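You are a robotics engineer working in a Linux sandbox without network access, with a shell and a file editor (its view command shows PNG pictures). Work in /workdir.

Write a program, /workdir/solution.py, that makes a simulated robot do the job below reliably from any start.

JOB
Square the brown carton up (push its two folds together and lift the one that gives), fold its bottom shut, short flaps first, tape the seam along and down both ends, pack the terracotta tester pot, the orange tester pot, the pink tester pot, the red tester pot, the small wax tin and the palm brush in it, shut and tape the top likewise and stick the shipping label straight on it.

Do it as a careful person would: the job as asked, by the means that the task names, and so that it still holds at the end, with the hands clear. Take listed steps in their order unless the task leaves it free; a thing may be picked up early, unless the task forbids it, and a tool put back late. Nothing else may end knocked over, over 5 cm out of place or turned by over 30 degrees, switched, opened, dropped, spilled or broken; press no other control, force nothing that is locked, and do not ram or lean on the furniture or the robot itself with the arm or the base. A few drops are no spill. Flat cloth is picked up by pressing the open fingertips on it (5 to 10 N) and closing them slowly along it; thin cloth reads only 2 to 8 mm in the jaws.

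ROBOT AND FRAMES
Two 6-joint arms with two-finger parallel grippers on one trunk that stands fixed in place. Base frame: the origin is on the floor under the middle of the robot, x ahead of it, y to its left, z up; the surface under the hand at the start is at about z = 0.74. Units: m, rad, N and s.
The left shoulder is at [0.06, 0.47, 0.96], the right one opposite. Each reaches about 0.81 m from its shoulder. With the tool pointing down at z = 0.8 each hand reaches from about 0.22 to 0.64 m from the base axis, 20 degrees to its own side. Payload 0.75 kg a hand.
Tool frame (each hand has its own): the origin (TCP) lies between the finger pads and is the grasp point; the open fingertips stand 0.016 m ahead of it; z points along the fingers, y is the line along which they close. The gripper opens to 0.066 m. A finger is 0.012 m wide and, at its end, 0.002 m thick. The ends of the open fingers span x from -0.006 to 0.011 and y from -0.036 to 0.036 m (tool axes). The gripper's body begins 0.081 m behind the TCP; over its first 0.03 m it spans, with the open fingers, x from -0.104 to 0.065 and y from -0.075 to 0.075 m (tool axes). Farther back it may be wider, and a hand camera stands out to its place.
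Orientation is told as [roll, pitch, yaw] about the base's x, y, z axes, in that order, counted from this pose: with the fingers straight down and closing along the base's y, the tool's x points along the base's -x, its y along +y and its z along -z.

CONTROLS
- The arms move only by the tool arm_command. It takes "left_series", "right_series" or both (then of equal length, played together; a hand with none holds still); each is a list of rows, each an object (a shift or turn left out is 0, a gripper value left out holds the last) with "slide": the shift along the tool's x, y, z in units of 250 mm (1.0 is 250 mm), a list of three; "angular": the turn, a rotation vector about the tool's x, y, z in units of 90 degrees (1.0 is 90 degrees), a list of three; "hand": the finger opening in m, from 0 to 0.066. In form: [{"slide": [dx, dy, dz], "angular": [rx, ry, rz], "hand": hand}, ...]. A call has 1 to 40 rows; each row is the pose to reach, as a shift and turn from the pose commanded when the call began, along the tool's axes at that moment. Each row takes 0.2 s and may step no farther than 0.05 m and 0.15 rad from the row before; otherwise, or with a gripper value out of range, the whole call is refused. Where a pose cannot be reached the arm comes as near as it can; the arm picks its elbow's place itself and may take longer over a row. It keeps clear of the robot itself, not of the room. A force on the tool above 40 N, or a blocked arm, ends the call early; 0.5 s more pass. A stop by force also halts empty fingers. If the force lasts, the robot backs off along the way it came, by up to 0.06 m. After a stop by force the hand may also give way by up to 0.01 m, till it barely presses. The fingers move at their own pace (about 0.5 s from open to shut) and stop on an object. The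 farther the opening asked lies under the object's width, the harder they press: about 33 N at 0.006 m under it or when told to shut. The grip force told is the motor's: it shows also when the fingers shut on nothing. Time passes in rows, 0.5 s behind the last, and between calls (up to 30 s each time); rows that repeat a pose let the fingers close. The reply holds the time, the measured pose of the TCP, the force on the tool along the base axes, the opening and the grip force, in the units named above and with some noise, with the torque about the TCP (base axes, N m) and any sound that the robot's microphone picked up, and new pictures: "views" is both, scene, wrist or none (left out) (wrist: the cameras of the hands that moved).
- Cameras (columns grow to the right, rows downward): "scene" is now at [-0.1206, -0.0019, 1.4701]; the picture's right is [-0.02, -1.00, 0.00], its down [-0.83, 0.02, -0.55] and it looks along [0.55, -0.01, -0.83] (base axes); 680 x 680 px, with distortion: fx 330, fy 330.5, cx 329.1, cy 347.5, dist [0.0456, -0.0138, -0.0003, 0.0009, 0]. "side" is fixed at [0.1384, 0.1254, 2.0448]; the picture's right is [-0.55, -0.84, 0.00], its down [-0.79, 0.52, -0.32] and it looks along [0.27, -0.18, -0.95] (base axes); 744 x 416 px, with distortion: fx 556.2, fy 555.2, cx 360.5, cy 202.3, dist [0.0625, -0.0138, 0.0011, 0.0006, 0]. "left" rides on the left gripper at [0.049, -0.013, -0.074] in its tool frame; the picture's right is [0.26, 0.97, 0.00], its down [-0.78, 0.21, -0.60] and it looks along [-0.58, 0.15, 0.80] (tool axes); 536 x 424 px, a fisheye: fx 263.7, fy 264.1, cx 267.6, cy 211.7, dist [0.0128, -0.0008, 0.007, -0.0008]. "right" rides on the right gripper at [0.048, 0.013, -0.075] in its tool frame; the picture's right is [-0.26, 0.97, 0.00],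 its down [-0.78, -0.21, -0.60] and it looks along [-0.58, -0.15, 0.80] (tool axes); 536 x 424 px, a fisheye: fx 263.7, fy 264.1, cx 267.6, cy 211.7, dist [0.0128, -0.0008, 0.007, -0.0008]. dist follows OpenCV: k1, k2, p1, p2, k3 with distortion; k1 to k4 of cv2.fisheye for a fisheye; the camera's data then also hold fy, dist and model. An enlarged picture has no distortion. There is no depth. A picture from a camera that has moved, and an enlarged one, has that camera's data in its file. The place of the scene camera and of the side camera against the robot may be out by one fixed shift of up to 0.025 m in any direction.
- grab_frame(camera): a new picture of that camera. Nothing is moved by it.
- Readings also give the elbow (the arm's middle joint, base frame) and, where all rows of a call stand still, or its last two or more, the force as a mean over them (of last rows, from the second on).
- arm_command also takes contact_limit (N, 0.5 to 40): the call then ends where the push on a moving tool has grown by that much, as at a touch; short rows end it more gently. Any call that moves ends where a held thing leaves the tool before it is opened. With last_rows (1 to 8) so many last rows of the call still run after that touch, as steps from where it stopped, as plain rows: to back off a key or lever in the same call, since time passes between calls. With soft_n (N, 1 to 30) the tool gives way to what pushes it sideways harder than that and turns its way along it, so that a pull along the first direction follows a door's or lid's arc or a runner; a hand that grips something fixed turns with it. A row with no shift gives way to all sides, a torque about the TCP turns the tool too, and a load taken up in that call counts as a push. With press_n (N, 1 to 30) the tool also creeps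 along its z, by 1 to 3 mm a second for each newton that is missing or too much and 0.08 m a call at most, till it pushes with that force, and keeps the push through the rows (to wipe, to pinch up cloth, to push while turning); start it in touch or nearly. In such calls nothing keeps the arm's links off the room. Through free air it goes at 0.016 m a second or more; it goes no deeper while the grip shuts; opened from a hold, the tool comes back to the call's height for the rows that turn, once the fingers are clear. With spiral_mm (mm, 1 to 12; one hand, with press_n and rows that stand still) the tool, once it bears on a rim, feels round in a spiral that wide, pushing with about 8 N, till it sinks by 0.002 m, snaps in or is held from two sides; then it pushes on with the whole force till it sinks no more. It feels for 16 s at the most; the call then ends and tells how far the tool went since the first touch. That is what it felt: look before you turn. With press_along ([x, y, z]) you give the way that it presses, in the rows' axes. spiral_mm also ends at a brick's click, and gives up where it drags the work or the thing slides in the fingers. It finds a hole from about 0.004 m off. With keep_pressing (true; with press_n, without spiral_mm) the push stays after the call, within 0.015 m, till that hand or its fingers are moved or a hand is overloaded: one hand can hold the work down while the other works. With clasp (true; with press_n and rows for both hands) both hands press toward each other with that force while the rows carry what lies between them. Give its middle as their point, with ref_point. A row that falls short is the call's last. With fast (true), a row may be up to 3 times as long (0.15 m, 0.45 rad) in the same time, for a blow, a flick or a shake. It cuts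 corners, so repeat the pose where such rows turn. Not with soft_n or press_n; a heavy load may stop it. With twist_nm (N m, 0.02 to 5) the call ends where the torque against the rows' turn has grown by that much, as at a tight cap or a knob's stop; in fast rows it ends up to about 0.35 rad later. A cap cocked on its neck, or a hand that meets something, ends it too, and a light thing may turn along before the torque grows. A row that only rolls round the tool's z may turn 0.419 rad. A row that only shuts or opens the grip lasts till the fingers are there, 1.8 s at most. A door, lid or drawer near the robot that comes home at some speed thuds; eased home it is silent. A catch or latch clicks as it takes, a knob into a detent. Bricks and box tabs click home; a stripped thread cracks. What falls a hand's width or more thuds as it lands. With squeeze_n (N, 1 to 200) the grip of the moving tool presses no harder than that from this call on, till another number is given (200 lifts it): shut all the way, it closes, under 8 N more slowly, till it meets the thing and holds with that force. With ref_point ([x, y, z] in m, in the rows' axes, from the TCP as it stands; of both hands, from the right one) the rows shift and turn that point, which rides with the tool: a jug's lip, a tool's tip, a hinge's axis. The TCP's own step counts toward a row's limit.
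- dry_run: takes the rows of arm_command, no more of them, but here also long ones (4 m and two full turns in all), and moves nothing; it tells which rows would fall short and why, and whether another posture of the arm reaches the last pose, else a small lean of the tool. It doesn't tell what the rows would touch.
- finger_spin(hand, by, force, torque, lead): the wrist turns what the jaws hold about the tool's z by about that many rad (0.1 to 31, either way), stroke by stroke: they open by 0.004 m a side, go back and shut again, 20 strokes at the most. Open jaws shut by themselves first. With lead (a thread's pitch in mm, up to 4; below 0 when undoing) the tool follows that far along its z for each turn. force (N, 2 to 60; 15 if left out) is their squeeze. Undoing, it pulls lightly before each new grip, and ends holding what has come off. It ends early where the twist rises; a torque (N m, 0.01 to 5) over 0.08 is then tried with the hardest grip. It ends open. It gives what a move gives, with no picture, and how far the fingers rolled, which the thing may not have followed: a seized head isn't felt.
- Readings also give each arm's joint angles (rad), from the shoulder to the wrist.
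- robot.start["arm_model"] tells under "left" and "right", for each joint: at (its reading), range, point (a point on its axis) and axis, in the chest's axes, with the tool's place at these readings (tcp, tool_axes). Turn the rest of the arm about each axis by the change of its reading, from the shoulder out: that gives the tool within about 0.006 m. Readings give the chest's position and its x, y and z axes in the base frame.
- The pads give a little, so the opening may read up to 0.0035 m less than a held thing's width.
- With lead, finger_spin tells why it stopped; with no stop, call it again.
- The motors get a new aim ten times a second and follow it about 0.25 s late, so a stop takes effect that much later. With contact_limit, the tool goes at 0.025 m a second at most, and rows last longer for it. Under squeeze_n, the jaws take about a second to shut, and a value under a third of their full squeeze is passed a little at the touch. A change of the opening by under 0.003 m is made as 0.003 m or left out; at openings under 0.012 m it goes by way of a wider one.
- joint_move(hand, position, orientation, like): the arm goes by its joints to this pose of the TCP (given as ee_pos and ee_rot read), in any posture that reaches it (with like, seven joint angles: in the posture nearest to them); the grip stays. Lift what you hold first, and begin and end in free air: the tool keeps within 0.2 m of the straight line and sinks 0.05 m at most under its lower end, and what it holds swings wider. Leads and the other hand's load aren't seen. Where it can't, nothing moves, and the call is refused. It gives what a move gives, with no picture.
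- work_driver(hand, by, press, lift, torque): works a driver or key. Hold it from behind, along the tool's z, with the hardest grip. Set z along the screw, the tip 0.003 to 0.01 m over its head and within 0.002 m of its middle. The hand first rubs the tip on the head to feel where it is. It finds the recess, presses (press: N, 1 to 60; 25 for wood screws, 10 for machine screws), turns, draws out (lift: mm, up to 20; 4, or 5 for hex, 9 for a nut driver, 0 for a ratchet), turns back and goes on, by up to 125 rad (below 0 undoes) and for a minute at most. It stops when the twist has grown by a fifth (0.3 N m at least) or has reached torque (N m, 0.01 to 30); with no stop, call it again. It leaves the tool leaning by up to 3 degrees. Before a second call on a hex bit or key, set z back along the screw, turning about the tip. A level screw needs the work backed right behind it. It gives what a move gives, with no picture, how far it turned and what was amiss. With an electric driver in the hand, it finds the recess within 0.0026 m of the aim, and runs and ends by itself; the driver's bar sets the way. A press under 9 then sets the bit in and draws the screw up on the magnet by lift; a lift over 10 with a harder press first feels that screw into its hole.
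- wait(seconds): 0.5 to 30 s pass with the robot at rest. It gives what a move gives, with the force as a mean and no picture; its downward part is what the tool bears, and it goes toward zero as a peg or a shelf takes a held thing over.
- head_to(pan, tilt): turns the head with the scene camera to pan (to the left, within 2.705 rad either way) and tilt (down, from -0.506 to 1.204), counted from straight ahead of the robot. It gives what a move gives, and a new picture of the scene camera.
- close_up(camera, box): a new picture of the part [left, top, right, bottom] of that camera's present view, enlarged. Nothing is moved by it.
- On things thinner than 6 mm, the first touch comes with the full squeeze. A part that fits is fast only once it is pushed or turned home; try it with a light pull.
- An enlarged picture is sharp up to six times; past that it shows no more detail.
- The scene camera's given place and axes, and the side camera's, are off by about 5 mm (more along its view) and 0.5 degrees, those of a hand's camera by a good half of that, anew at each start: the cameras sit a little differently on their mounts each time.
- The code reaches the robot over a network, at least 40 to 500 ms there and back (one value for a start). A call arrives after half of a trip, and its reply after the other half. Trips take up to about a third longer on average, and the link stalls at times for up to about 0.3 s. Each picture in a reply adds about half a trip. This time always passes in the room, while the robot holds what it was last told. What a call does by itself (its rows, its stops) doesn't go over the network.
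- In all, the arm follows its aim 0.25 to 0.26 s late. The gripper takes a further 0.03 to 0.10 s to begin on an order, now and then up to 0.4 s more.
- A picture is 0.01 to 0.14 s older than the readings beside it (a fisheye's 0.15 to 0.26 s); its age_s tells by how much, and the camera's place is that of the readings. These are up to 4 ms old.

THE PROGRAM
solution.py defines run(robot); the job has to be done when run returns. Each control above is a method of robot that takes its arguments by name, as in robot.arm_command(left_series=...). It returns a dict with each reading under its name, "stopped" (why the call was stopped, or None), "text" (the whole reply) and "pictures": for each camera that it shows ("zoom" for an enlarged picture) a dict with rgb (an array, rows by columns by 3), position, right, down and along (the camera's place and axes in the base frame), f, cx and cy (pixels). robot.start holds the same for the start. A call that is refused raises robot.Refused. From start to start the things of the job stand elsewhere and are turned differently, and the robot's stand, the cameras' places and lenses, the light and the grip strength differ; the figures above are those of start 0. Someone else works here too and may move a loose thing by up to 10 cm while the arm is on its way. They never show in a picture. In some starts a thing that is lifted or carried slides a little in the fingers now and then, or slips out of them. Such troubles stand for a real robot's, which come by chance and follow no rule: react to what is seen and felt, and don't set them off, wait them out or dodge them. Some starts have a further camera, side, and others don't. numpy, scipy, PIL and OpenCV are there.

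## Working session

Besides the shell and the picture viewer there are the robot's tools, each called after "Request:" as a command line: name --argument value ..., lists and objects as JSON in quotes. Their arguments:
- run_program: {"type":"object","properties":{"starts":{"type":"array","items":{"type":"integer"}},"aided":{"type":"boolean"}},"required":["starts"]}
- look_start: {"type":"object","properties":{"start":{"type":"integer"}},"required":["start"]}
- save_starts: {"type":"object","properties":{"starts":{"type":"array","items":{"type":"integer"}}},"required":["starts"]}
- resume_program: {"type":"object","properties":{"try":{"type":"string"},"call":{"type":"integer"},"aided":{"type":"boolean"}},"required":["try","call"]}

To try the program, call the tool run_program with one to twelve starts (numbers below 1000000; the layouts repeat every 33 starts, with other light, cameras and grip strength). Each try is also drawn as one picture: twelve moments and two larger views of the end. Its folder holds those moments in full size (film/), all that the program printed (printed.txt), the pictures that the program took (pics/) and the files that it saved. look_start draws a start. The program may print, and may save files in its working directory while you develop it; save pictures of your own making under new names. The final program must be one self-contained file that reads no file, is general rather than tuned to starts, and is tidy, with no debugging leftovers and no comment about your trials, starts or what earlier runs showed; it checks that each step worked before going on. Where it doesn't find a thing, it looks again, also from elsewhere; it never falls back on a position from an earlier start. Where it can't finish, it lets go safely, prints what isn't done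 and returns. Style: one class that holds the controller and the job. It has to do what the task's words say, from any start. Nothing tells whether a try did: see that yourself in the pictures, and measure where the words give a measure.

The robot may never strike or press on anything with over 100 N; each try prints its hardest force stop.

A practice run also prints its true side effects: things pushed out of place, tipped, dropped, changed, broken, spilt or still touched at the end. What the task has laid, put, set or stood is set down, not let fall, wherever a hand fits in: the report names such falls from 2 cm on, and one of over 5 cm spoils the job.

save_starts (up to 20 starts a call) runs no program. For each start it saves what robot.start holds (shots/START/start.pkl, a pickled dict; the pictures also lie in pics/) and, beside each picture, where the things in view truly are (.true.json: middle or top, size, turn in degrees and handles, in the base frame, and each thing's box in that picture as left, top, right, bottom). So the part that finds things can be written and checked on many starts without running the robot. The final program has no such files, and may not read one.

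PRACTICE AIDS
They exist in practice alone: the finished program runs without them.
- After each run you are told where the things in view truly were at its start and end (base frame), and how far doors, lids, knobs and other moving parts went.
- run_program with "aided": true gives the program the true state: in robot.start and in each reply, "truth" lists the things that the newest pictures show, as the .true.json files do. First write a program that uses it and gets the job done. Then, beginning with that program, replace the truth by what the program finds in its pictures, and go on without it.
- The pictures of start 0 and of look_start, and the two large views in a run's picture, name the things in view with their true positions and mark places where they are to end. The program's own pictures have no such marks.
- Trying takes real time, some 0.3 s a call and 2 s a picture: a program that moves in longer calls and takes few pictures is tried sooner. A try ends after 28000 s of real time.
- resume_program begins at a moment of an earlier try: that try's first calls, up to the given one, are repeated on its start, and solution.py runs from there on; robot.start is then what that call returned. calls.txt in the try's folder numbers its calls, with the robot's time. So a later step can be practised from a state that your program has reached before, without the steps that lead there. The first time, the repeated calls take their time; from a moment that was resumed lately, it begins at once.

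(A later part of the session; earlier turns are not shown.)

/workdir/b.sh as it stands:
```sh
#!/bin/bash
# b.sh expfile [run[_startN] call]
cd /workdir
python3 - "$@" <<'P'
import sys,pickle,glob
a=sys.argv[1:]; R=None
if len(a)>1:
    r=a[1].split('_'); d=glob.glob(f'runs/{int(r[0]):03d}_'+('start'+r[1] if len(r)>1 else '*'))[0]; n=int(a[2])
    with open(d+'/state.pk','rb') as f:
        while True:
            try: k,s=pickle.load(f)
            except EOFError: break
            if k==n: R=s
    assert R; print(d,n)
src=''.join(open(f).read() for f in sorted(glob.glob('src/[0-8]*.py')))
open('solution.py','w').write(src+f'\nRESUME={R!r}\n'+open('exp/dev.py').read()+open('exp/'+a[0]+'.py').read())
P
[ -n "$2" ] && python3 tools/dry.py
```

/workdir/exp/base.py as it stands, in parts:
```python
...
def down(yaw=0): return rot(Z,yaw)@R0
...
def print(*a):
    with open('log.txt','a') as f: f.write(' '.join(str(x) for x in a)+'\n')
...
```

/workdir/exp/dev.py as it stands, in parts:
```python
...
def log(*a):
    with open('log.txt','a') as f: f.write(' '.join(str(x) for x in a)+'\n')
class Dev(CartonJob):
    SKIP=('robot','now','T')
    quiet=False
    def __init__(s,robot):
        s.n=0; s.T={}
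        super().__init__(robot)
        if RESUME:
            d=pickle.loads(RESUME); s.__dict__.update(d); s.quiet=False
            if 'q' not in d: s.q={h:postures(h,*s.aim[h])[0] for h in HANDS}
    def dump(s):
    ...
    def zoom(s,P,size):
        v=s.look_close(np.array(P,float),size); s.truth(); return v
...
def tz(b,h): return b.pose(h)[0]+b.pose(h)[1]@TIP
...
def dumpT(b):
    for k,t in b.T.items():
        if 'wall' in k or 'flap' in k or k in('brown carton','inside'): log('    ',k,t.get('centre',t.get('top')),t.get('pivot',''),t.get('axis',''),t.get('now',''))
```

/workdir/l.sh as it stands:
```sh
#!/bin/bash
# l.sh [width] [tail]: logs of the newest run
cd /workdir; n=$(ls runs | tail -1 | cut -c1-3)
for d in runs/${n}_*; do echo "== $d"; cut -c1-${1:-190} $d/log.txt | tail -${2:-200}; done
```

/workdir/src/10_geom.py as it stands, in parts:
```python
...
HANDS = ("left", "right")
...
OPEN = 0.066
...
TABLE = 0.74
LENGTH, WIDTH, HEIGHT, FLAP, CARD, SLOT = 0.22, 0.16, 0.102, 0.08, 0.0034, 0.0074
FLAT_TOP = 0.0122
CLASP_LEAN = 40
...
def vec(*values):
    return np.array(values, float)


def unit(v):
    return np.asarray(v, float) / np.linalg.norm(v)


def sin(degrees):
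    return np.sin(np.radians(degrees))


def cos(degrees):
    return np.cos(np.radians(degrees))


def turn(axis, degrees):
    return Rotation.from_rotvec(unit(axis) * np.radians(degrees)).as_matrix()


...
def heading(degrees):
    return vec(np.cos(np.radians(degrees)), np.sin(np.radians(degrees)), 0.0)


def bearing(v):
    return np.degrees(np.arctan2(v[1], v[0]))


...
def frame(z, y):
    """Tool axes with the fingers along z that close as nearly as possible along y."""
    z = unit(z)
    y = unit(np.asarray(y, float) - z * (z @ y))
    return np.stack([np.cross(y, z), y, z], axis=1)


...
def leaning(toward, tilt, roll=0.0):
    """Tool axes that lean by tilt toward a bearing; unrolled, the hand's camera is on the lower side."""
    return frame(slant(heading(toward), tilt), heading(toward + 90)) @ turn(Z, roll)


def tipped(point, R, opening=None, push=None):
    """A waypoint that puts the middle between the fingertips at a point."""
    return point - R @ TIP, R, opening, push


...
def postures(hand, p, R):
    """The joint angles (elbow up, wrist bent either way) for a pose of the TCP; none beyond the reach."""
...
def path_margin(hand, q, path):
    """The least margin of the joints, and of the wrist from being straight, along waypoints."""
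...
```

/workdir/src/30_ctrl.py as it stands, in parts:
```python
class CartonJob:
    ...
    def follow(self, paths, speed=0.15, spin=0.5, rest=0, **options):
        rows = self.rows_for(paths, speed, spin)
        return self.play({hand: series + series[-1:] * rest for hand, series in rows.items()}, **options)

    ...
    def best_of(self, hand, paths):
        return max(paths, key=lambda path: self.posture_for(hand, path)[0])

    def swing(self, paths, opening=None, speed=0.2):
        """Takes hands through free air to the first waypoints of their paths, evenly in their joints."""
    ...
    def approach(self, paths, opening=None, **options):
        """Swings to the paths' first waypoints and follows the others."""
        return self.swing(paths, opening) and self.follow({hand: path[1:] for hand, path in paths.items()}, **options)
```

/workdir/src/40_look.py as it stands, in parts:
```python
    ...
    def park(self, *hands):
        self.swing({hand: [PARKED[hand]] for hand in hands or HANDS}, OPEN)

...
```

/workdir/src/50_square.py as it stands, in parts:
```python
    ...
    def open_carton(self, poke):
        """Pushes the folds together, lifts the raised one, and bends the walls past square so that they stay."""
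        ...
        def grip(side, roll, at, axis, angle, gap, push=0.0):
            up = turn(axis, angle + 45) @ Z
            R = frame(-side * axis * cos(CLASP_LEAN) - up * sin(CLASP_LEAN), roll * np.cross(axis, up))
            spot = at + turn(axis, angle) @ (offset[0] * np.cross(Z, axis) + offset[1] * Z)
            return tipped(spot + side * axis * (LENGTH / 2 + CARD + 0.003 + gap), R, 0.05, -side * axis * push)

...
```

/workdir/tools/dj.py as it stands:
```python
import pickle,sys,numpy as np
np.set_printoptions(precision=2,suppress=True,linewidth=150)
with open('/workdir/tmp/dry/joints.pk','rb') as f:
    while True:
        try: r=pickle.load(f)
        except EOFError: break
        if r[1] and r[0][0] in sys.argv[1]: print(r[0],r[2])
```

View /workdir/tmp/m.png

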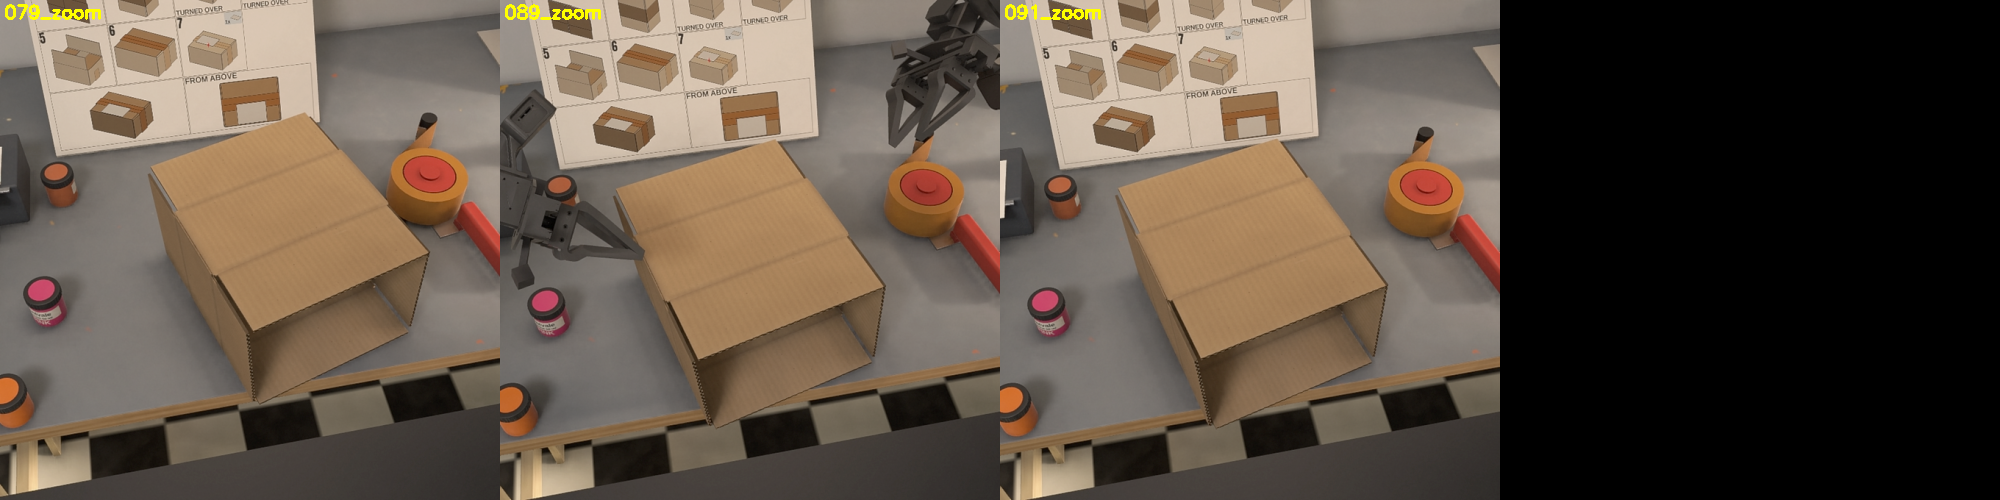

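```bash
cd /workdir && ls runs/036_start22/film; tail -9 runs/036_start22/calls.txt | cut -c1-150
```

```text
00_114s.png
01_124s.png
02_124s.png
03_131s.png
04_139s.png
05_176s.png
06_176s.png
07_186s.png
08_196s.png
09_208s.png
10_208s.png
11_218s.png
56 192.4 s arm_command
57 194.1 s arm_command
58 196.2 s arm_command
59 204.8 s arm_command
60 208.4 s arm_command
61 209.9 s arm_command
62 210.1 s close_up
63 217.6 s arm_command
64 217.8 s close_up
```

View /workdir/runs/036_start22/film.png

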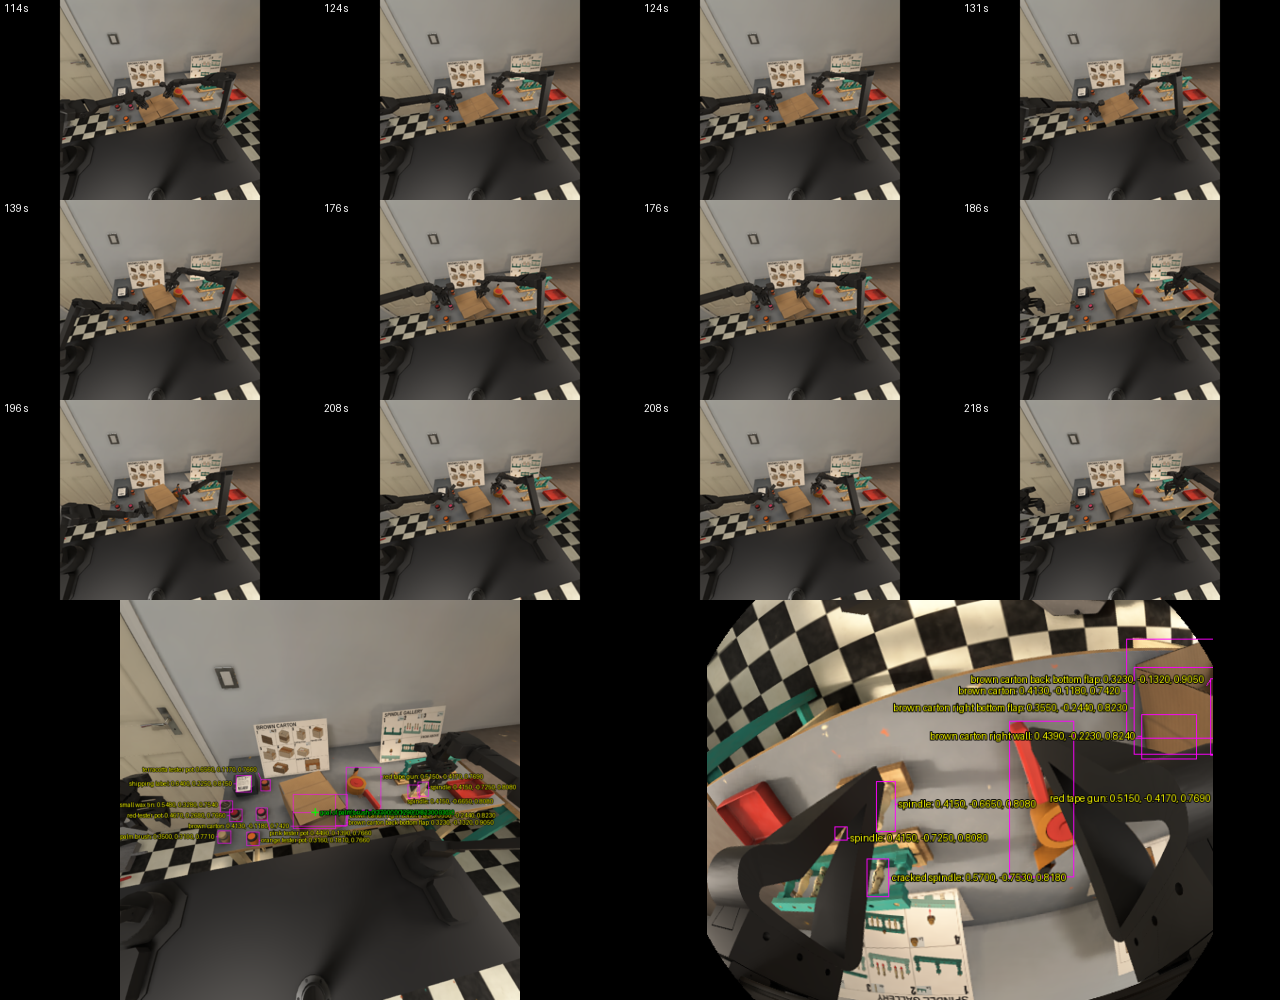

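```bash
cd /workdir && cat > exp/e26.py <<'E'
def script(b):
    C=vec(.42,-.16,.84)
    mid=lambda:(tz(b,'left')+tz(b,'right'))/2
    p0={h:b.aim[h][0].copy() for h in HANDS}; e=heading(-73.2); S=dict(left=1,right=-1)
    go=lambda dz,F,**o:(b.follow({h:[(p0[h]+dz*Z,None,None,S[h]*e*F)] for h in HANDS},**o),log('gap',np.linalg.norm(tz(b,'left')-tz(b,'right'))),b.zoom(C,.45))
    go(0.02,5,speed=.04); go(0,5,speed=.04); go(0,10); go(.02,10,speed=.04); go(.06,10,speed=.06); go(.06,7); go(.06,5); go(.06,3)
E
./b.sh e26 36 58
```

```text
runs/036_start22 58
DRY t=10 ok
```

Request:
resume_program --try "036_start22" --call 58 --aided true

```text
start 22: the program ran to its end; ended at 208 s after 16 calls; force stops 0; side effects: kit carton is still touched; kit carton left is still touched; picture: runs/037_start22/film.png
truly, at the start (base frame, m): brown carton middle [0.48, -0.005, 0.742], turned -90.0 degrees; terracotta tester pot middle [0.656, 0.117, 0.766], turned 44.0 degrees; brown carton inside top [0.435, -0.005, 0.823], turned -90.0 degrees; orange tester pot middle [0.316, 0.181, 0.766], turned 121.0 degrees; pink tester pot middle [0.449, 0.139, 0.766], turned -119.0 degrees; red tester pot middle [0.467, 0.268, 0.766], turned -69.0 degrees; small wax tin middle [0.548, 0.328, 0.754], turned -126.0 degrees; palm brush middle [0.35, 0.31, 0.771], turned 65.0 degrees; shipping label middle [0.64, 0.225, 0.815], turned -90.0 degrees; brown carton left bottom flap middle [0.393, 0.025, 0.748], turned to 0.0 degrees (shut 90.0, open 0.0); brown carton front bottom flap middle [0.389, -0.005, 0.742], turned to 0.0 degrees (shut 90.0, open 0.0); brown carton left wall middle [0.48, 0.025, 0.748], turned to 2.0 degrees (shut 90.0, open 0.0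); brown carton back bottom flap middle [0.389, -0.165, 0.751], turned to 0.0 degrees (shut 90.0, open 0.0); brown carton back wall middle [0.48, -0.165, 0.751], turned to 178.0 degrees (shut 90.0, open 0.0); brown carton left top flap middle [0.567, 0.025, 0.748], turned to 0.0 degrees (shut 90.0, open 0.0); brown carton front top flap middle [0.571, -0.005, 0.742], turned to 0.0 degrees (shut 90.0, open 0.0)
truly, at the end (base frame, m): brown carton middle [0.442, -0.175, 0.81], turned -64.0 degrees; terracotta tester pot middle [0.656, 0.117, 0.766], turned 44.0 degrees; brown carton inside top [0.382, -0.147, 0.875], turned -64.0 degrees; orange tester pot middle [0.316, 0.181, 0.766], turned 121.0 degrees; pink tester pot middle [0.449, 0.139, 0.766], turned -119.0 degrees; red tester pot middle [0.467, 0.268, 0.766], turned -69.0 degrees; small wax tin middle [0.548, 0.328, 0.754], turned -126.0 degrees; palm brush middle [0.35, 0.31, 0.771], turned 65.0 degrees; shipping label middle [0.64, 0.225, 0.815], turned -90.0 degrees; brown carton right wall middle [0.472, -0.234, 0.956], turned to 67.5 degrees (shut 90.0, open 0.0); brown carton left wall middle [0.396, -0.073, 0.821], turned to 67.5 degrees (shut 90.0, open 0.0); brown carton right bottom flap middle [0.393, -0.27, 0.958], turned to 0.0 degrees (shut 90.0, open 0.0); brown carton left bottom flap middle [0.316, -0.11, 0.823], turned to -0.0 degrees (shut 90.0, open 0.0); brown carton back wall middle [0.427, -0.133, 0.967], turned to 112.5 degrees (shut 90.0, open 0.0); brown carton left top flap middle [0.475, -0.037, 0.819], turned to -0.0 degrees (shut 90.0, open 0.0); brown carton back bottom flap middle [0.344, -0.171, 0.969], turned to 0.0 degrees (shut 90.0, open 0.0)
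truly, parts that move: brown carton left bottom flap turns from 90 (shut) to 0 (open) degrees: 0 at the start, 0 to 0 on the way, -0 at the end; brown carton front bottom flap turns from 90 (shut) to 0 (open) degrees: 0 at the start, 0 to 0 on the way, 0 at the end; brown carton left wall turns from 90 (shut) to 0 (open) degrees: 2 at the start, 2 to 92.9 on the way, 67.5 at the end; brown carton back bottom flap turns from 90 (shut) to 0 (open) degrees: 0 at the start, 0 to 0 on the way, 0 at the end; brown carton back wall turns from 90 (shut) to 0 (open) degrees: 178 at the start, 87.1 to 178 on the way, 112.5 at the end; brown carton left top flap turns from 90 (shut) to 0 (open) degrees: 0 at the start, 0 to 0 on the way, -0 at the end; brown carton front top flap turns from 90 (shut) to 0 (open) degrees: 0 at the start, 0 to 0 on the way, 0 at the end; brown carton right bottom flap turns from 90 (shut) to 0 (open) degrees: 0 at the start, 0 to 0 on the way, 0 at the end
```

```bash
cd /workdir && ./l.sh 130 && python3 tools/m.py last -k zoom -c 4 -s 330
```

```text
== runs/037_start22
#59 t=197 l tip=[ 0.391 -0.052  0.844] d=[-1 -2  1] dR=[ 0 -1 -1] F=[ 2 -2 -6] o=49.9 g=0
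#59 t=197 r tip=[ 0.459 -0.272  0.842] d=[-1  0 -1] dR=[0 0 0] F=[ 8 -5 -5] o=49.9 g=0
gap 0.23081421651785536
  @60 brown carton [0.426, -0.16, 0.742] y-72.0 t0 | Bb=0 Bw=91 Lb=-0 Lt=-0 Lw=89 Rb=0 Rt=0 Rw=89
#61 t=199 l tip=[ 0.39  -0.051  0.825] d=[-2 -2  2] dR=[ 0 -1 -1] F=[-4 12  5] o=49.9 g=0
#61 t=199 r tip=[ 0.458 -0.273  0.822] d=[-2  0 -1] dR=[0 0 0] F=[-3 -8  3] o=49.9 g=0
gap 0.23116247386682728
  @62 brown carton [0.426, -0.159, 0.742] y-72.0 t0 | red tape gun [0.515, -0.417, 0.769] y10.0 t0 | Bw=92 Lb=-0 Lt=-0 Lw=88 Rb=0 
#63 t=201 l tip=[ 0.378 -0.068  0.832] d=[-15 -19   9] dR=[ 0 -2 -4] F=[-4  7  2] o=49.9 g=0
#63 t=201 r tip=[ 0.438 -0.242  0.823] d=[-21  30   0] dR=[0 0 6] F=[-1 -1  4] o=49.9 g=0
gap 0.18485287213631654
  @64 brown carton [0.431, -0.137, 0.793] y-64.0 t28 | Bw=129 Fb=0 Lb=-0 Lt=-0 Lw=51 Rb=0 Rw=51
#65 t=202 l tip=[ 0.377 -0.068  0.855] d=[-15 -19  12] dR=[ 0 -3 -4] F=[ 3 -6 -5] o=49.9 g=0
#65 t=202 r tip=[ 0.435 -0.243  0.842] d=[-25  30  -1] dR=[1 1 6] F=[ 6  0 -6] o=49.8 g=0
gap 0.18395098954819597
  @66 brown carton [0.431, -0.142, 0.802] y-65.0 t34 | Bw=129 Fb=0 Lb=-0 Lt=-0 Lw=51 Rb=0 Rw=51
#67 t=204 l tip=[ 0.376 -0.066  0.891] d=[-16 -17   8] dR=[ 1 -2 -4] F=[ 1  0 -5] o=49.9 g=0
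#67 t=204 r tip=[ 0.435 -0.241  0.884] d=[-24  31   1] dR=[1 1 6] F=[ 1 -1 -5] o=49.9 g=0
gap 0.18499291265004045
  @68 brown carton [0.438, -0.158, 0.823] y-64.0 t48 | Bb=0 Bw=124 Fb=0 Lb=-0 Lw=56 Rb=0 Rw=56
#69 t=205 l tip=[ 0.377 -0.065  0.892] d=[-16 -16   9] dR=[ 0 -2 -4] F=[ 0 -2 -3] o=49.9 g=0
#69 t=205 r tip=[ 0.44  -0.248  0.884] d=[-20  25   1] dR=[1 1 5] F=[ 0 -1 -3] o=49.9 g=0
gap 0.1933246077195848
  @70 brown carton [0.441, -0.165, 0.823] y-62.0 t48 | Bb=0 Bw=121 Fb=0 Lb=-0 Lw=59 Rb=0 Rw=59
#71 t=206 l tip=[ 0.381 -0.063  0.892] d=[-12 -13   9] dR=[ 0 -1 -3] F=[ 1 -3 -4] o=49.9 g=0
#71 t=206 r tip=[ 0.444 -0.253  0.883] d=[-15  19   0] dR=[1 1 4] F=[ 2  0 -4] o=49.9 g=0
gap 0.20105972560409727
  @72 brown carton [0.444, -0.171, 0.822] y-61.0 t48 | Bw=118 Fb=0 Lb=-0 Lt=-0 Lw=62 Rb=0 Rw=62
#73 t=208 l tip=[ 0.382 -0.062  0.892] d=[-10 -12   9] dR=[ 0 -1 -2] F=[ 1 -3 -3] o=49.9 g=0
#73 t=208 r tip=[ 0.45  -0.261  0.883] d=[-10  12   0] dR=[1 1 2] F=[ 2 -1 -2] o=49.9 g=0
gap 0.21060199889466047
  @74 brown carton [0.442, -0.174, 0.81] y-64.0 t38 | Bb=0 Bw=112 Lb=-0 Lt=-0 Lw=68 Rb=0 Rw=68
runs/037_start22 8
```

View /workdir/tmp/m.png

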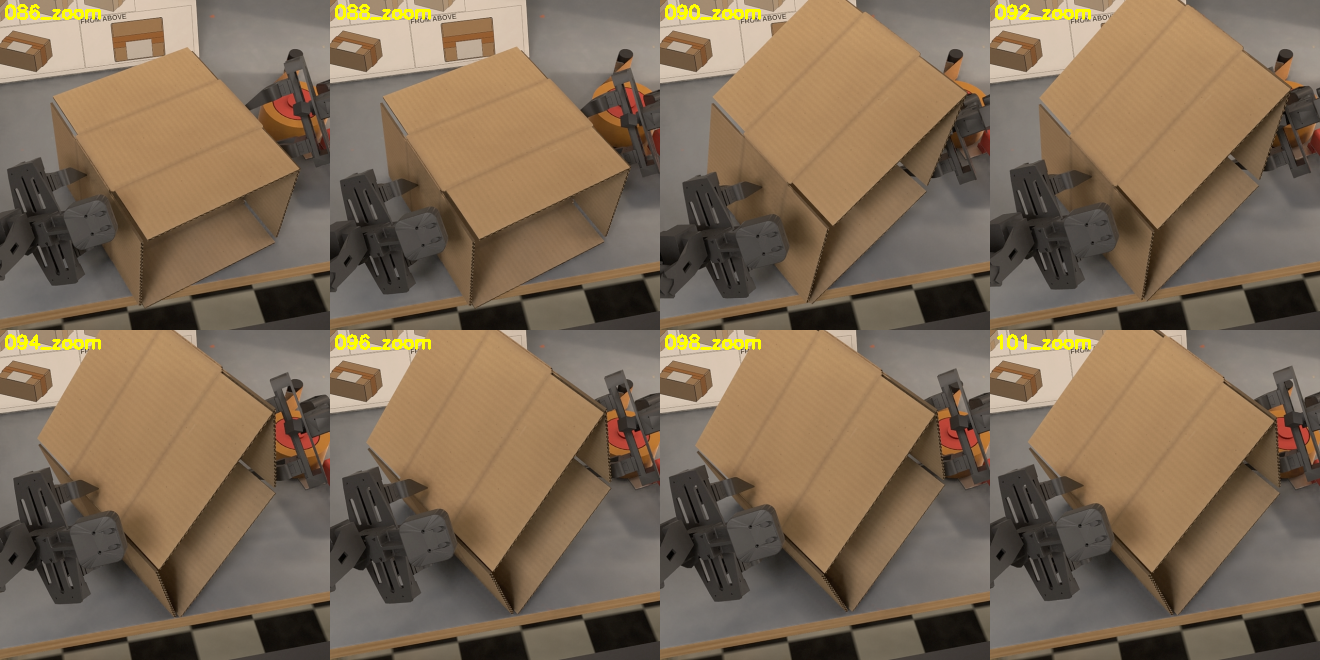

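```bash
cd /workdir
cat >> src/50_square.py <<'E'

    def stand_up(self, centre, along, to_centre, to_along):
        """Pinches the upper wall of the lying carton from its near end and stands it with that end up."""
        def hold(roll, at, axis, angle, out=0.0, opening=None, lean=0.0):
            R = turn(axis, angle)
            inward, top = R @ np.cross(Z, axis), R @ Z
            spot = at + top * (WIDTH + CARD) / 2 - inward * (HEIGHT / 2 - 0.01 + out) + axis * out * np.tan(np.radians(lean))
            return tipped(spot, frame(inward * cos(lean) - axis * sin(lean), roll * top), opening)

        def midway(t):
            at = centre + t * (to_centre - centre)
            return vec(at[0], at[1], TABLE + 0.17), unit(along + t * (to_along - along)), -90 * t

        stages = [(0.15, [(centre + 0.1 * Z, along, 0, 0.115), (centre, along, 0, 0.105, 0.04)]),
                  (0.08, [(centre, along, 0)]),
                  (0.1, [*(midway(t) for t in np.linspace(0, 1, 7)), (to_centre + 0.015 * Z, to_along, -90)]),
                  (0.03, [(to_centre, to_along, -90)]),
                  (0.1, [(to_centre, to_along, -90, 0.05, 0.03, 15), (to_centre, to_along, -90, 0.11, 0.03, 28)])]
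        path = self.best_of("right", [[hold(roll, *step) for _, stage in stages for step in stage] for roll in (1, -1)])
        self.swing({"right": path}, 0.04)
        for number, (speed, stage) in enumerate(stages):
            self.follow({"right": [path.pop(0) for _ in stage]}, speed=speed)
            if number in (1, 3):
                self.grip("right", 0.0 if number == 1 else 0.03)
E
cat > exp/e27.py <<'E'
def script(b):
    C=vec(.42,-.12,.86)
    c,e=vec(.426,-.161,.823),heading(-73.2)
    f=b.follow
    def fo(*a,**k):
        r=f(*a,**k); b.zoom(C,.6); return r
    b.follow=fo
    b.stand_up(c,e,vec(.38,-.16,.74+.131),heading(-70))
    b.park(); dumpT(b)
E
./b.sh e27 35 55; python3 tools/dj.py r
```

```text
runs/035_start22 55Traceback (most recent call last):
  File "/workdir/tools/dry.py", line 40, in <module>
    m=Mock(); G['run'](m)
              ~~~~~~~~^^^
  File "solution.py", line 754, in run
    b.dump()
    ~~~~~~^^
  File "solution.py", line 722, in dump
    with open('state.pk','ab') as f: pickle.dump((s.n,pickle.dumps(strip(d))),f)
                                                      ~~~~~~~~~~~~^^^^^^^^^^
AttributeError: Can't get local object 'script.<locals>.fo'
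Traceback (most recent call last):
  File "/workdir/tools/dj.py", line 3, in <module>
    with open('/workdir/tmp/dry/joints.pk','rb') as f:
         ~~~~^^^^^^^^^^^^^^^^^^^^^^^^^^^^^^^^^^^
FileNotFoundError: [Errno 2] No such file or directory: '/workdir/tmp/dry/joints.pk'
```

```bash
cd /workdir && python3 - <<'E'
p='/workdir/exp/dev.py'; s=open(p).read()
s=s.replace("SKIP=('robot','now','T')","SKIP=('robot','now','T','watch')\n    watch=None\n    def follow(s,*a,**k):\n        r=super().follow(*a,**k)\n        if s.watch: s.zoom(*s.watch)\n        return r")
open(p,'w').write(s)
E
cat > exp/e27.py <<'E'
def script(b):
    b.watch=(vec(.42,-.12,.86),.6)
    c,e=vec(.426,-.161,.823),heading(-73.2)
    b.stand_up(c,e,vec(.38,-.16,.74+.131),heading(-70))
    b.park(); dumpT(b)
E
./b.sh e27 35 55; python3 tools/dj.py r
```

```text
runs/035_start22 55
DRY t=31 ok
right [ 1.58 -0.03  2.63 -1.98  1.38  1.11]
right [ 1.53  0.45  2.6  -2.07  1.52  1.55]
right [ 1.15  0.49  2.39 -2.43  1.38  1.43]
right [ 1.15  0.49  2.39 -2.43  1.38  1.43]
right [ 0.76  0.62  1.03 -0.11  1.46 -1.16]
right [ 0.76  0.63  1.07 -0.11  1.41 -1.16]
right [ 0.76  0.63  1.07 -0.11  1.41 -1.16]
right [ 0.44  0.44  1.03  0.39  1.57 -1.46]
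right [-0.18 -0.43  2.19 -0.11  1.35 -0.17]
```

Request:
resume_program --try "035_start22" --call 55 --aided true

```text
start 22: the program ran to its end; ended at 219 s after 18 calls; force stops 0; side effects: none; picture: runs/038_start22/film.png
truly, at the start (base frame, m): brown carton middle [0.48, -0.005, 0.742], turned -90.0 degrees; terracotta tester pot middle [0.656, 0.117, 0.766], turned 44.0 degrees; brown carton inside top [0.435, -0.005, 0.823], turned -90.0 degrees; orange tester pot middle [0.316, 0.181, 0.766], turned 121.0 degrees; pink tester pot middle [0.449, 0.139, 0.766], turned -119.0 degrees; red tester pot middle [0.467, 0.268, 0.766], turned -69.0 degrees; small wax tin middle [0.548, 0.328, 0.754], turned -126.0 degrees; palm brush middle [0.35, 0.31, 0.771], turned 65.0 degrees; shipping label middle [0.64, 0.225, 0.815], turned -90.0 degrees; brown carton left bottom flap middle [0.393, 0.025, 0.748], turned to 0.0 degrees (shut 90.0, open 0.0); brown carton front bottom flap middle [0.389, -0.005, 0.742], turned to 0.0 degrees (shut 90.0, open 0.0); brown carton left wall middle [0.48, 0.025, 0.748], turned to 2.0 degrees (shut 90.0, open 0.0); brown carton back bottom flap middle [0.389, -0.165, 0.751], turned to 0.0 degrees (shut 90.0, open 0.0); brown carton back wall middle [0.48, -0.165, 0.751], turned to 178.0 degrees (shut 90.0, open 0.0); brown carton left top flap middle [0.567, 0.025, 0.748], turned to 0.0 degrees (shut 90.0, open 0.0); brown carton front top flap middle [0.571, -0.005, 0.742], turned to 0.0 degrees (shut 90.0, open 0.0)
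truly, at the end (base frame, m): brown carton middle [0.306, -0.184, 0.871], turned -70.0 degrees; terracotta tester pot middle [0.656, 0.117, 0.766], turned 44.0 degrees; brown carton inside top [0.383, -0.156, 0.916], turned -70.0 degrees; orange tester pot middle [0.316, 0.181, 0.766], turned 121.0 degrees; pink tester pot middle [0.449, 0.139, 0.766], turned -119.0 degrees; red tester pot middle [0.467, 0.268, 0.766], turned -69.0 degrees; small wax tin middle [0.548, 0.328, 0.754], turned -126.0 degrees; palm brush middle [0.35, 0.31, 0.771], turned 65.0 degrees; shipping label middle [0.64, 0.225, 0.815], turned -90.0 degrees; spindle middle [0.415, -0.665, 0.808], turned -90.0 degrees; brown carton right bottom flap middle [0.421, -0.262, 0.959], turned to 0.0 degrees (shut 90.0, open 0.0); spindle middle [0.415, -0.725, 0.808], turned -90.0 degrees; brown carton right wall middle [0.421, -0.262, 0.871], turned to 89.3 degrees (shut 90.0, open 0.0); brown carton front bottom flap middle [0.306, -0.184, 0.963], turned to 0.0 degrees (shut 90.0, open 0.0); red tape gun middle [0.515, -0.417, 0.769], turned 10.0 degrees; brown carton right top flap middle [0.421, -0.262, 0.784], turned to 0.0 degrees (shut 90.0, open 0.0)
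truly, parts that move: brown carton left bottom flap turns from 90 (shut) to 0 (open) degrees: 0 at the start, 0 to 0 on the way, -0 at the end; brown carton front bottom flap turns from 90 (shut) to 0 (open) degrees: 0 at the start, 0 to 0 on the way, 0 at the end; brown carton left wall turns from 90 (shut) to 0 (open) degrees: 2 at the start, 2 to 135 on the way, 89.3 at the end; brown carton back bottom flap turns from 90 (shut) to 0 (open) degrees: 0 at the start, -0.2 to 0.7 on the way, 0.7 at the end; brown carton back wall turns from 90 (shut) to 0 (open) degrees: 178 at the start, 45 to 178 on the way, 90.7 at the end; brown carton left top flap turns from 90 (shut) to 0 (open) degrees: 0 at the start, 0 to 0 on the way, -0 at the end; brown carton front top flap turns from 90 (shut) to 0 (open) degrees: 0 at the start, 0 to 0 on the way, 0 at the end; brown carton back top flap turns from 90 (shut) to 0 (open) degrees: 0 at the start, 0 to 0.1 on the way, 0.1 at the end
```

```bash
cd /workdir && ./l.sh 150 && python3 tools/m.py last -k zoom -c 5 -s 300
```

```text
== runs/038_start22
#56 t=194 r tip=[ 0.277 -0.205  1.003] d=[ 0  1 -2] dR=[0 0 0] F=[0 2 4] o=39.9 g=0
  @57 brown carton [0.427, -0.165, 0.742] y-73.0 t0 | Bb=0 Bw=87 Fb=0 Lb=-0 Lw=93 Rb=0 Rw=93
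#58 t=196 r tip=[ 0.286 -0.204  0.912] d=[0 0 0] dR=[0 0 0] F=[-1 -4  4] o=39.9 g=0
    ["right hand out of reach, approached as far as the arm can: row 5 (row 5: the arm would meet the robot's body; "]
  @59 brown carton [0.427, -0.165, 0.742] y-73.0 t0 | Bb=0 Bw=87 Fb=0 Lb=-0 Lw=93 Rb=0 Rw=93
#60 t=198 r tip=[ 0.386 -0.171  0.907] d=[0 2 2] dR=[1 0 0] F=[-3 -5  4] o=39.9 g=0
  @61 brown carton [0.429, -0.164, 0.742] y-73.0 t0 | Bb=0 Bt=0 Bw=87 Lb=-0 Lw=93 Rb=0 Rw=93
#62 t=200 r tip=[ 0.387 -0.171  0.906] d=[0 2 2] dR=[1 0 0] F=[-3 -4  2] o=2.7 g=33
  @63 brown carton [0.429, -0.162, 0.743] y-73.0 t1 | Bb=0 Bt=0 Bw=88 Lb=-0 Lw=92 Rb=0 Rw=92
#64 t=206 r tip=[ 0.459 -0.131  0.929] d=[3 1 2] dR=[1 0 0] F=[1 2 3] o=2.9 g=34
  @65 brown carton [0.307, -0.184, 0.877] y-70.0 t88 | Bb=-0 Bt=0 Bw=90 Lb=-0 Lw=90 Rb=0 Rw=90
#66 t=207 r tip=[ 0.46  -0.132  0.918] d=[3 0 6] dR=[1 0 0] F=[-1 -1  7] o=2.9 g=33
  @67 brown carton [0.306, -0.184, 0.871] y-70.0 t90 | Bb=1 Bt=0 Bw=91 Lb=-0 Lw=89 Rb=0 Rw=89
#68 t=209 r tip=[ 0.459 -0.131  0.915] d=[3 1 3] dR=[1 0 0] F=[2 1 3] o=29.8 g=0
  @69 brown carton [0.306, -0.184, 0.871] y-70.0 t90 | Bb=1 Bt=0 Bw=91 Lb=-0 Lw=89 Rb=0 Rw=89
#70 t=211 r tip=[ 0.478 -0.189  1.023] d=[ 2 -2  1] dR=[ 1  0 -1] F=[-1  0 -4] o=29.8 g=0
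  @71 brown carton [0.306, -0.184, 0.871] y-70.0 t90 | Bb=1 Bw=91 Fb=0 Lb=-0 Lw=89 Rb=0 Rw=89
#72 t=219 l tip=[0.293 0.421 0.984] d=[-3  1  0] dR=[0 0 0] F=[1 0 0] o=66.0 g=0
#72 t=219 r tip=[ 0.277 -0.519  0.98 ] d=[ 1  1 -4] dR=[1 0 0] F=[6 0 2] o=65.8 g=0
  @73 brown carton [0.306, -0.184, 0.871] y-70.0 t90 | red tape gun [0.515, -0.417, 0.769] y10.0 t0 | Fb=0 Rb=0 Rt=0 Rw=89
     brown carton [0.306, -0.184, 0.871]   
     inside [0.383, -0.156, 0.916]   
     right bottom flap [0.421, -0.262, 0.959] [0.421, -0.262, 0.918] [-0.94, -0.33, 0.0] 0.0
     right wall [0.421, -0.262, 0.871] [0.345, -0.287, 0.871] [0.0, 0.0, 1.0] 89.3
     front bottom flap [0.306, -0.184, 0.963] [0.306, -0.184, 0.922] [-0.34, 0.94, 0.0] 0.0
     right top flap [0.421, -0.262, 0.784] [0.421, -0.262, 0.825] [0.94, 0.33, 0.0] 0.0
runs/038_start22 10
```

View /workdir/tmp/m.png

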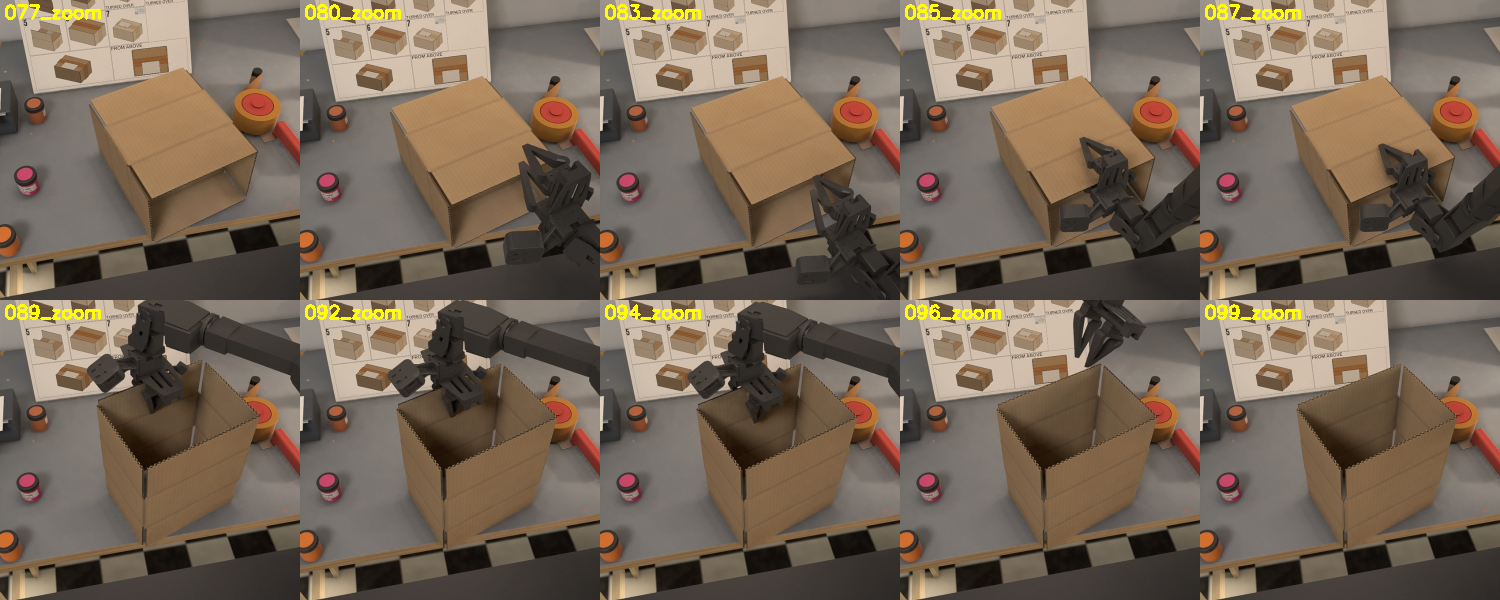

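```bash
cd /workdir
cat > tools/pick.py <<'E'
"pick(hand, points, toward range, tilt range, rolls): margins of fixed orientations along fingertip paths"
exec(open('/workdir/src/10_geom.py').read())
np.set_printoptions(precision=2,suppress=True,linewidth=170)
def table(hand,pts,towards,tilts,roll=0):
    print(hand,'roll',roll,'toward',list(towards))
    for t in tilts:
        row=[]
        for w in towards:
            path=[tipped(P,leaning(w,t,roll)) for P in pts]
            row.append(max([path_margin(hand,q,path) for q in postures(hand,*path[0][:2])],default=-1))
        print(' tilt',t,np.array(row))
E
cat > tmp/t.py <<'E'
exec(open('/workdir/tools/pick.py').read())
e=heading(-70); M=np.cross(Z,e); at=lambda a,m,h:vec(.383,-.156,.922)+a*e+m*M+h*Z
for dz in (0,-.08):
  print('left flap'); table('left',[at(-.13,0,.06+dz),at(-.07,0,dz)],range(-130,-9,15),(20,35,50,65))
  print('near flap'); table('left',[at(-.08,-.1,.06+dz),at(-.08,-.03,dz)],range(-130,-9,15),(20,35,50,65))
  print('far flap'); table('left',[at(-.08,.1,.06+dz),at(-.08,.03,dz)],range(-130,-9,15),(20,35,50,65))
E
python3 tmp/t.py
```

```text
left flap
left roll 0 toward [-130, -115, -100, -85, -70, -55, -40, -25, -10]
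 tilt 20 [-1.   -1.   -0.16  0.12  0.2   0.2   0.13 -0.11 -1.  ]
 tilt 35 [-1.    0.23  0.47  0.48  0.42  0.42  0.47  0.48  0.26]
 tilt 50 [-0.06  0.41  0.46  0.32  0.21  0.2   0.31  0.45  0.42]
 tilt 65 [0.14 0.4  0.45 0.31 0.17 0.14 0.29 0.44 0.42]
near flap
left roll 0 toward [-130, -115, -100, -85, -70, -55, -40, -25, -10]
 tilt 20 [-1.   -1.   -0.06  0.1   0.14  0.09 -0.11 -1.   -1.  ]
 tilt 35 [-0.01  0.38  0.54  0.45  0.4   0.41  0.47  0.35 -0.14]
 tilt 50 [0.3  0.49 0.42 0.29 0.18 0.2  0.33 0.47 0.31]
 tilt 65 [0.28 0.48 0.37 0.21 0.08 0.2  0.32 0.47 0.43]
far flap
left roll 0 toward [-130, -115, -100, -85, -70, -55, -40, -25, -10]
 tilt 20 [-1 -1 -1 -1 -1 -1 -1 -1 -1]
 tilt 35 [-1.   -1.   -1.    0.28  0.42  0.41  0.45  0.33  0.02]
 tilt 50 [-1.   -1.    0.4   0.34  0.22  0.18  0.28  0.42  0.47]
 tilt 65 [-1.    0.15  0.48  0.34  0.2   0.07  0.2   0.36  0.46]
left flap
left roll 0 toward [-130, -115, -100, -85, -70, -55, -40, -25, -10]
 tilt 20 [-1.   -0.03  0.23  0.3   0.33  0.33  0.3   0.24  0.  ]
 tilt 35 [-0.09  0.27  0.39  0.38  0.32  0.32  0.37  0.4   0.29]
 tilt 50 [0.08 0.3  0.41 0.27 0.13 0.12 0.26 0.4  0.32]
 tilt 65 [0.03 0.26 0.4  0.33 0.25 0.24 0.32 0.41 0.28]
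near flap
left roll 0 toward [-130, -115, -100, -85, -70, -55, -40, -25, -10]
 tilt 20 [-0.1   0.21  0.33  0.37  0.39  0.39  0.34  0.19 -1.  ]
 tilt 35 [0.21 0.36 0.45 0.35 0.3  0.31 0.38 0.43 0.3 ]
 tilt 50 [0.21 0.38 0.35 0.21 0.1  0.14 0.28 0.42 0.34]
 tilt 65 [0.15 0.33 0.37 0.25 0.19 0.26 0.35 0.43 0.29]
far flap
left roll 0 toward [-130, -115, -100, -85, -70, -55, -40, -25, -10]
 tilt 20 [-1.   -1.   -1.   -1.    0.05  0.11  0.07 -0.12 -1.  ]
 tilt 35 [-1.   -1.    0.28  0.4   0.33  0.31  0.36  0.43  0.33]
 tilt 50 [-1.    0.13  0.4   0.29  0.16  0.1   0.22  0.36  0.36]
 tilt 65 [-1.    0.18  0.39  0.35  0.25  0.16  0.22  0.35  0.32]
```

```bash
cd /workdir && cat > src/55_flaps.py <<'E'

    # ------------------------------------------------------------------ folding the flaps

    def on_box(self, along, across, up):
        """A point from the middle of the box's rim: toward its right end, toward its far side and upward."""
        return self.rim + along * self.axis + across * np.cross(Z, self.axis) + up * Z

    def shut_flaps(self):
        """Folds the short flaps, then the long ones; the left hand ends holding these down."""
        yaw, across = bearing(self.axis), np.cross(Z, self.axis)

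        def short(side, angle, radius, at):
            return self.on_box(side * (SHORT_HINGE - radius * sin(angle) + 0.006 * cos(angle)), at,
                               radius * cos(angle) + 0.003 * sin(angle) - 0.004)

        def long(side, angle, radius, at):
            return self.on_box(at, side * (LONG_HINGE - radius * sin(angle) + 0.006 * cos(angle)),
                               radius * cos(angle) + 0.003 * sin(angle))

        def left(point):
            return tipped(point, leaning(yaw + 40, 45), 0.0)

        def right_short(angle, radius):
            return tipped(short(1, angle, radius, 0.01) - 0.034 * self.axis, leaning(yaw + 90, 0), OPEN)

        def right_long(angle, radius):
            return tipped(long(1, angle, radius, 0.04) - 0.025 * across, leaning(yaw, 0), 0.05)

        def raised(point, by):
            return (point[0] + by * Z, *point[1:])

        angles = (0, 15, 30, 45, 60, 75, 90)
        self.approach({"left": [left(short(-1, -20, 0.13, -0.04)), left(short(-1, -12, 0.06, -0.04))],
                       "right": [raised(right_short(-8, 0.06), 0.05), right_short(-8, 0.06)]})
        self.follow({"left": [left(short(-1, angle, 0.06 - angle / 6000, -0.04)) for angle in (*angles[1:], 92, 92)],
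                     "right": [right_short(angle, 0.06 + angle / 5000) for angle in (*angles, 93)]}, speed=0.06)
        self.follow({"left": [left(self.on_box(-0.12, -0.04, 0.04)), left(self.on_box(-0.14, -0.11, 0.06)),
                              left(long(-1, -15, 0.06, -0.08))]})
        self.follow({"left": [left(long(-1, angle, 0.06, -0.08)) for angle in (0, 15, 30, 45)]}, speed=0.06)
        self.follow({"right": [raised(right_short(90, 0.078), 0.105)]})
        self.follow({"left": [left(long(-1, angle, 0.05, -0.08)) for angle in (60, 75, 90)]}, speed=0.06)
        self.approach({"right": [raised(right_long(-8, 0.06), 0.045), right_long(-8, 0.06)]})
        self.follow({"right": [right_long(angle, 0.06) for angle in angles]}, speed=0.06)
        hold = leaning(yaw, 33)
        self.follow({"left": [left(self.on_box(-0.08, -0.03, 0.03)), tipped(self.on_box(-0.08, 0, 0.03), hold, 0.04),
                              tipped(self.on_box(-0.08, 0, 0.004), hold, 0.04, -2 * Z)]}, speed=0.08)
        self.follow({"right": [raised(right_long(90, 0.06), 0.08)]})
E
sed -i 's/^FLAT_TOP = 0.0122/FLAT_TOP, SHORT_HINGE, LONG_HINGE = 0.0122, 0.1117, 0.0817/' src/10_geom.py
cat > exp/e28.py <<'E'
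def script(b):
    b.watch=(vec(.38,-.15,.92),.45)
    b.rim,b.axis=vec(.383,-.156,.922),heading(-70)
    b.shut_flaps()
    b.park('right'); dumpT(b)
E
./b.sh e28 38 73
```

```text
runs/038_start22 73
DRY t=38 ok
```

Request:
resume_program --try "038_start22" --call 73 --aided true

```text
start 22: the program ran to its end; ended at 259 s after 26 calls; force stops 0; side effects: none; picture: runs/039_start22/film.png
truly, at the start (base frame, m): brown carton middle [0.48, -0.005, 0.742], turned -90.0 degrees; terracotta tester pot middle [0.656, 0.117, 0.766], turned 44.0 degrees; brown carton inside top [0.435, -0.005, 0.823], turned -90.0 degrees; orange tester pot middle [0.316, 0.181, 0.766], turned 121.0 degrees; pink tester pot middle [0.449, 0.139, 0.766], turned -119.0 degrees; red tester pot middle [0.467, 0.268, 0.766], turned -69.0 degrees; small wax tin middle [0.548, 0.328, 0.754], turned -126.0 degrees; palm brush middle [0.35, 0.31, 0.771], turned 65.0 degrees; shipping label middle [0.64, 0.225, 0.815], turned -90.0 degrees; brown carton left bottom flap middle [0.393, 0.025, 0.748], turned to 0.0 degrees (shut 90.0, open 0.0); brown carton front bottom flap middle [0.389, -0.005, 0.742], turned to 0.0 degrees (shut 90.0, open 0.0); brown carton left wall middle [0.48, 0.025, 0.748], turned to 2.0 degrees (shut 90.0, open 0.0); brown carton back bottom flap middle [0.389, -0.165, 0.751], turned to 0.0 degrees (shut 90.0, open 0.0); brown carton back wall middle [0.48, -0.165, 0.751], turned to 178.0 degrees (shut 90.0, open 0.0); brown carton left top flap middle [0.567, 0.025, 0.748], turned to 0.0 degrees (shut 90.0, open 0.0); brown carton front top flap middle [0.571, -0.005, 0.742], turned to 0.0 degrees (shut 90.0, open 0.0)
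truly, at the end (base frame, m): brown carton middle [0.401, -0.049, 0.871], turned -124.0 degrees; terracotta tester pot middle [0.656, 0.117, 0.766], turned 44.0 degrees; brown carton inside top [0.469, -0.094, 0.916], turned -124.0 degrees; orange tester pot middle [0.316, 0.181, 0.766], turned 121.0 degrees; pink tester pot middle [0.449, 0.139, 0.766], turned -119.0 degrees; red tester pot middle [0.467, 0.268, 0.766], turned -69.0 degrees; small wax tin middle [0.548, 0.328, 0.754], turned -126.0 degrees; palm brush middle [0.35, 0.31, 0.771], turned 65.0 degrees; shipping label middle [0.64, 0.225, 0.815], turned -90.0 degrees; brown carton front bottom flap middle [0.401, -0.049, 0.963], turned to 0.5 degrees (shut 90.0, open 0.0); brown carton right bottom flap middle [0.404, -0.191, 0.959], turned to 1.2 degrees (shut 90.0, open 0.0); brown carton right wall middle [0.403, -0.192, 0.871], turned to 85.7 degrees (shut 90.0, open 0.0); brown carton front top flap middle [0.401, -0.049, 0.78], turned to 0.6 degrees (shut 90.0, open 0.0); brown carton left bottom flap middle [0.528, -0.007, 0.959], turned to 1.2 degrees (shut 90.0, open 0.0); brown carton back bottom flap middle [0.531, -0.15, 0.963], turned to -1.4 degrees (shut 90.0, open 0.0); brown carton left wall middle [0.528, -0.006, 0.871], turned to 85.7 degrees (shut 90.0, open 0.0)
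truly, parts that move: brown carton left bottom flap turns from 90 (shut) to 0 (open) degrees: 0 at the start, 0 to 2 on the way, 1.2 at the end; brown carton front bottom flap turns from 90 (shut) to 0 (open) degrees: 0 at the start, -9.8 to 0.5 on the way, 0.5 at the end; brown carton left wall turns from 90 (shut) to 0 (open) degrees: 2 at the start, 2 to 135 on the way, 85.7 at the end; brown carton back bottom flap turns from 90 (shut) to 0 (open) degrees: 0 at the start, -10.4 to 0.5 on the way, -1.4 at the end; brown carton back wall turns from 90 (shut) to 0 (open) degrees: 178 at the start, 45 to 178 on the way, 94.2 at the end; brown carton left top flap turns from 90 (shut) to 0 (open) degrees: 0 at the start, 0 to 0 on the way, 0 at the end; brown carton front top flap turns from 90 (shut) to 0 (open) degrees: 0 at the start, 0 to 1.2 on the way, 0.6 at the end; brown carton right bottom flap turns from 90 (shut) to 0 (open) degrees: 0 at the start, 0 to 15.8 on the way, 1.2 at the end
```

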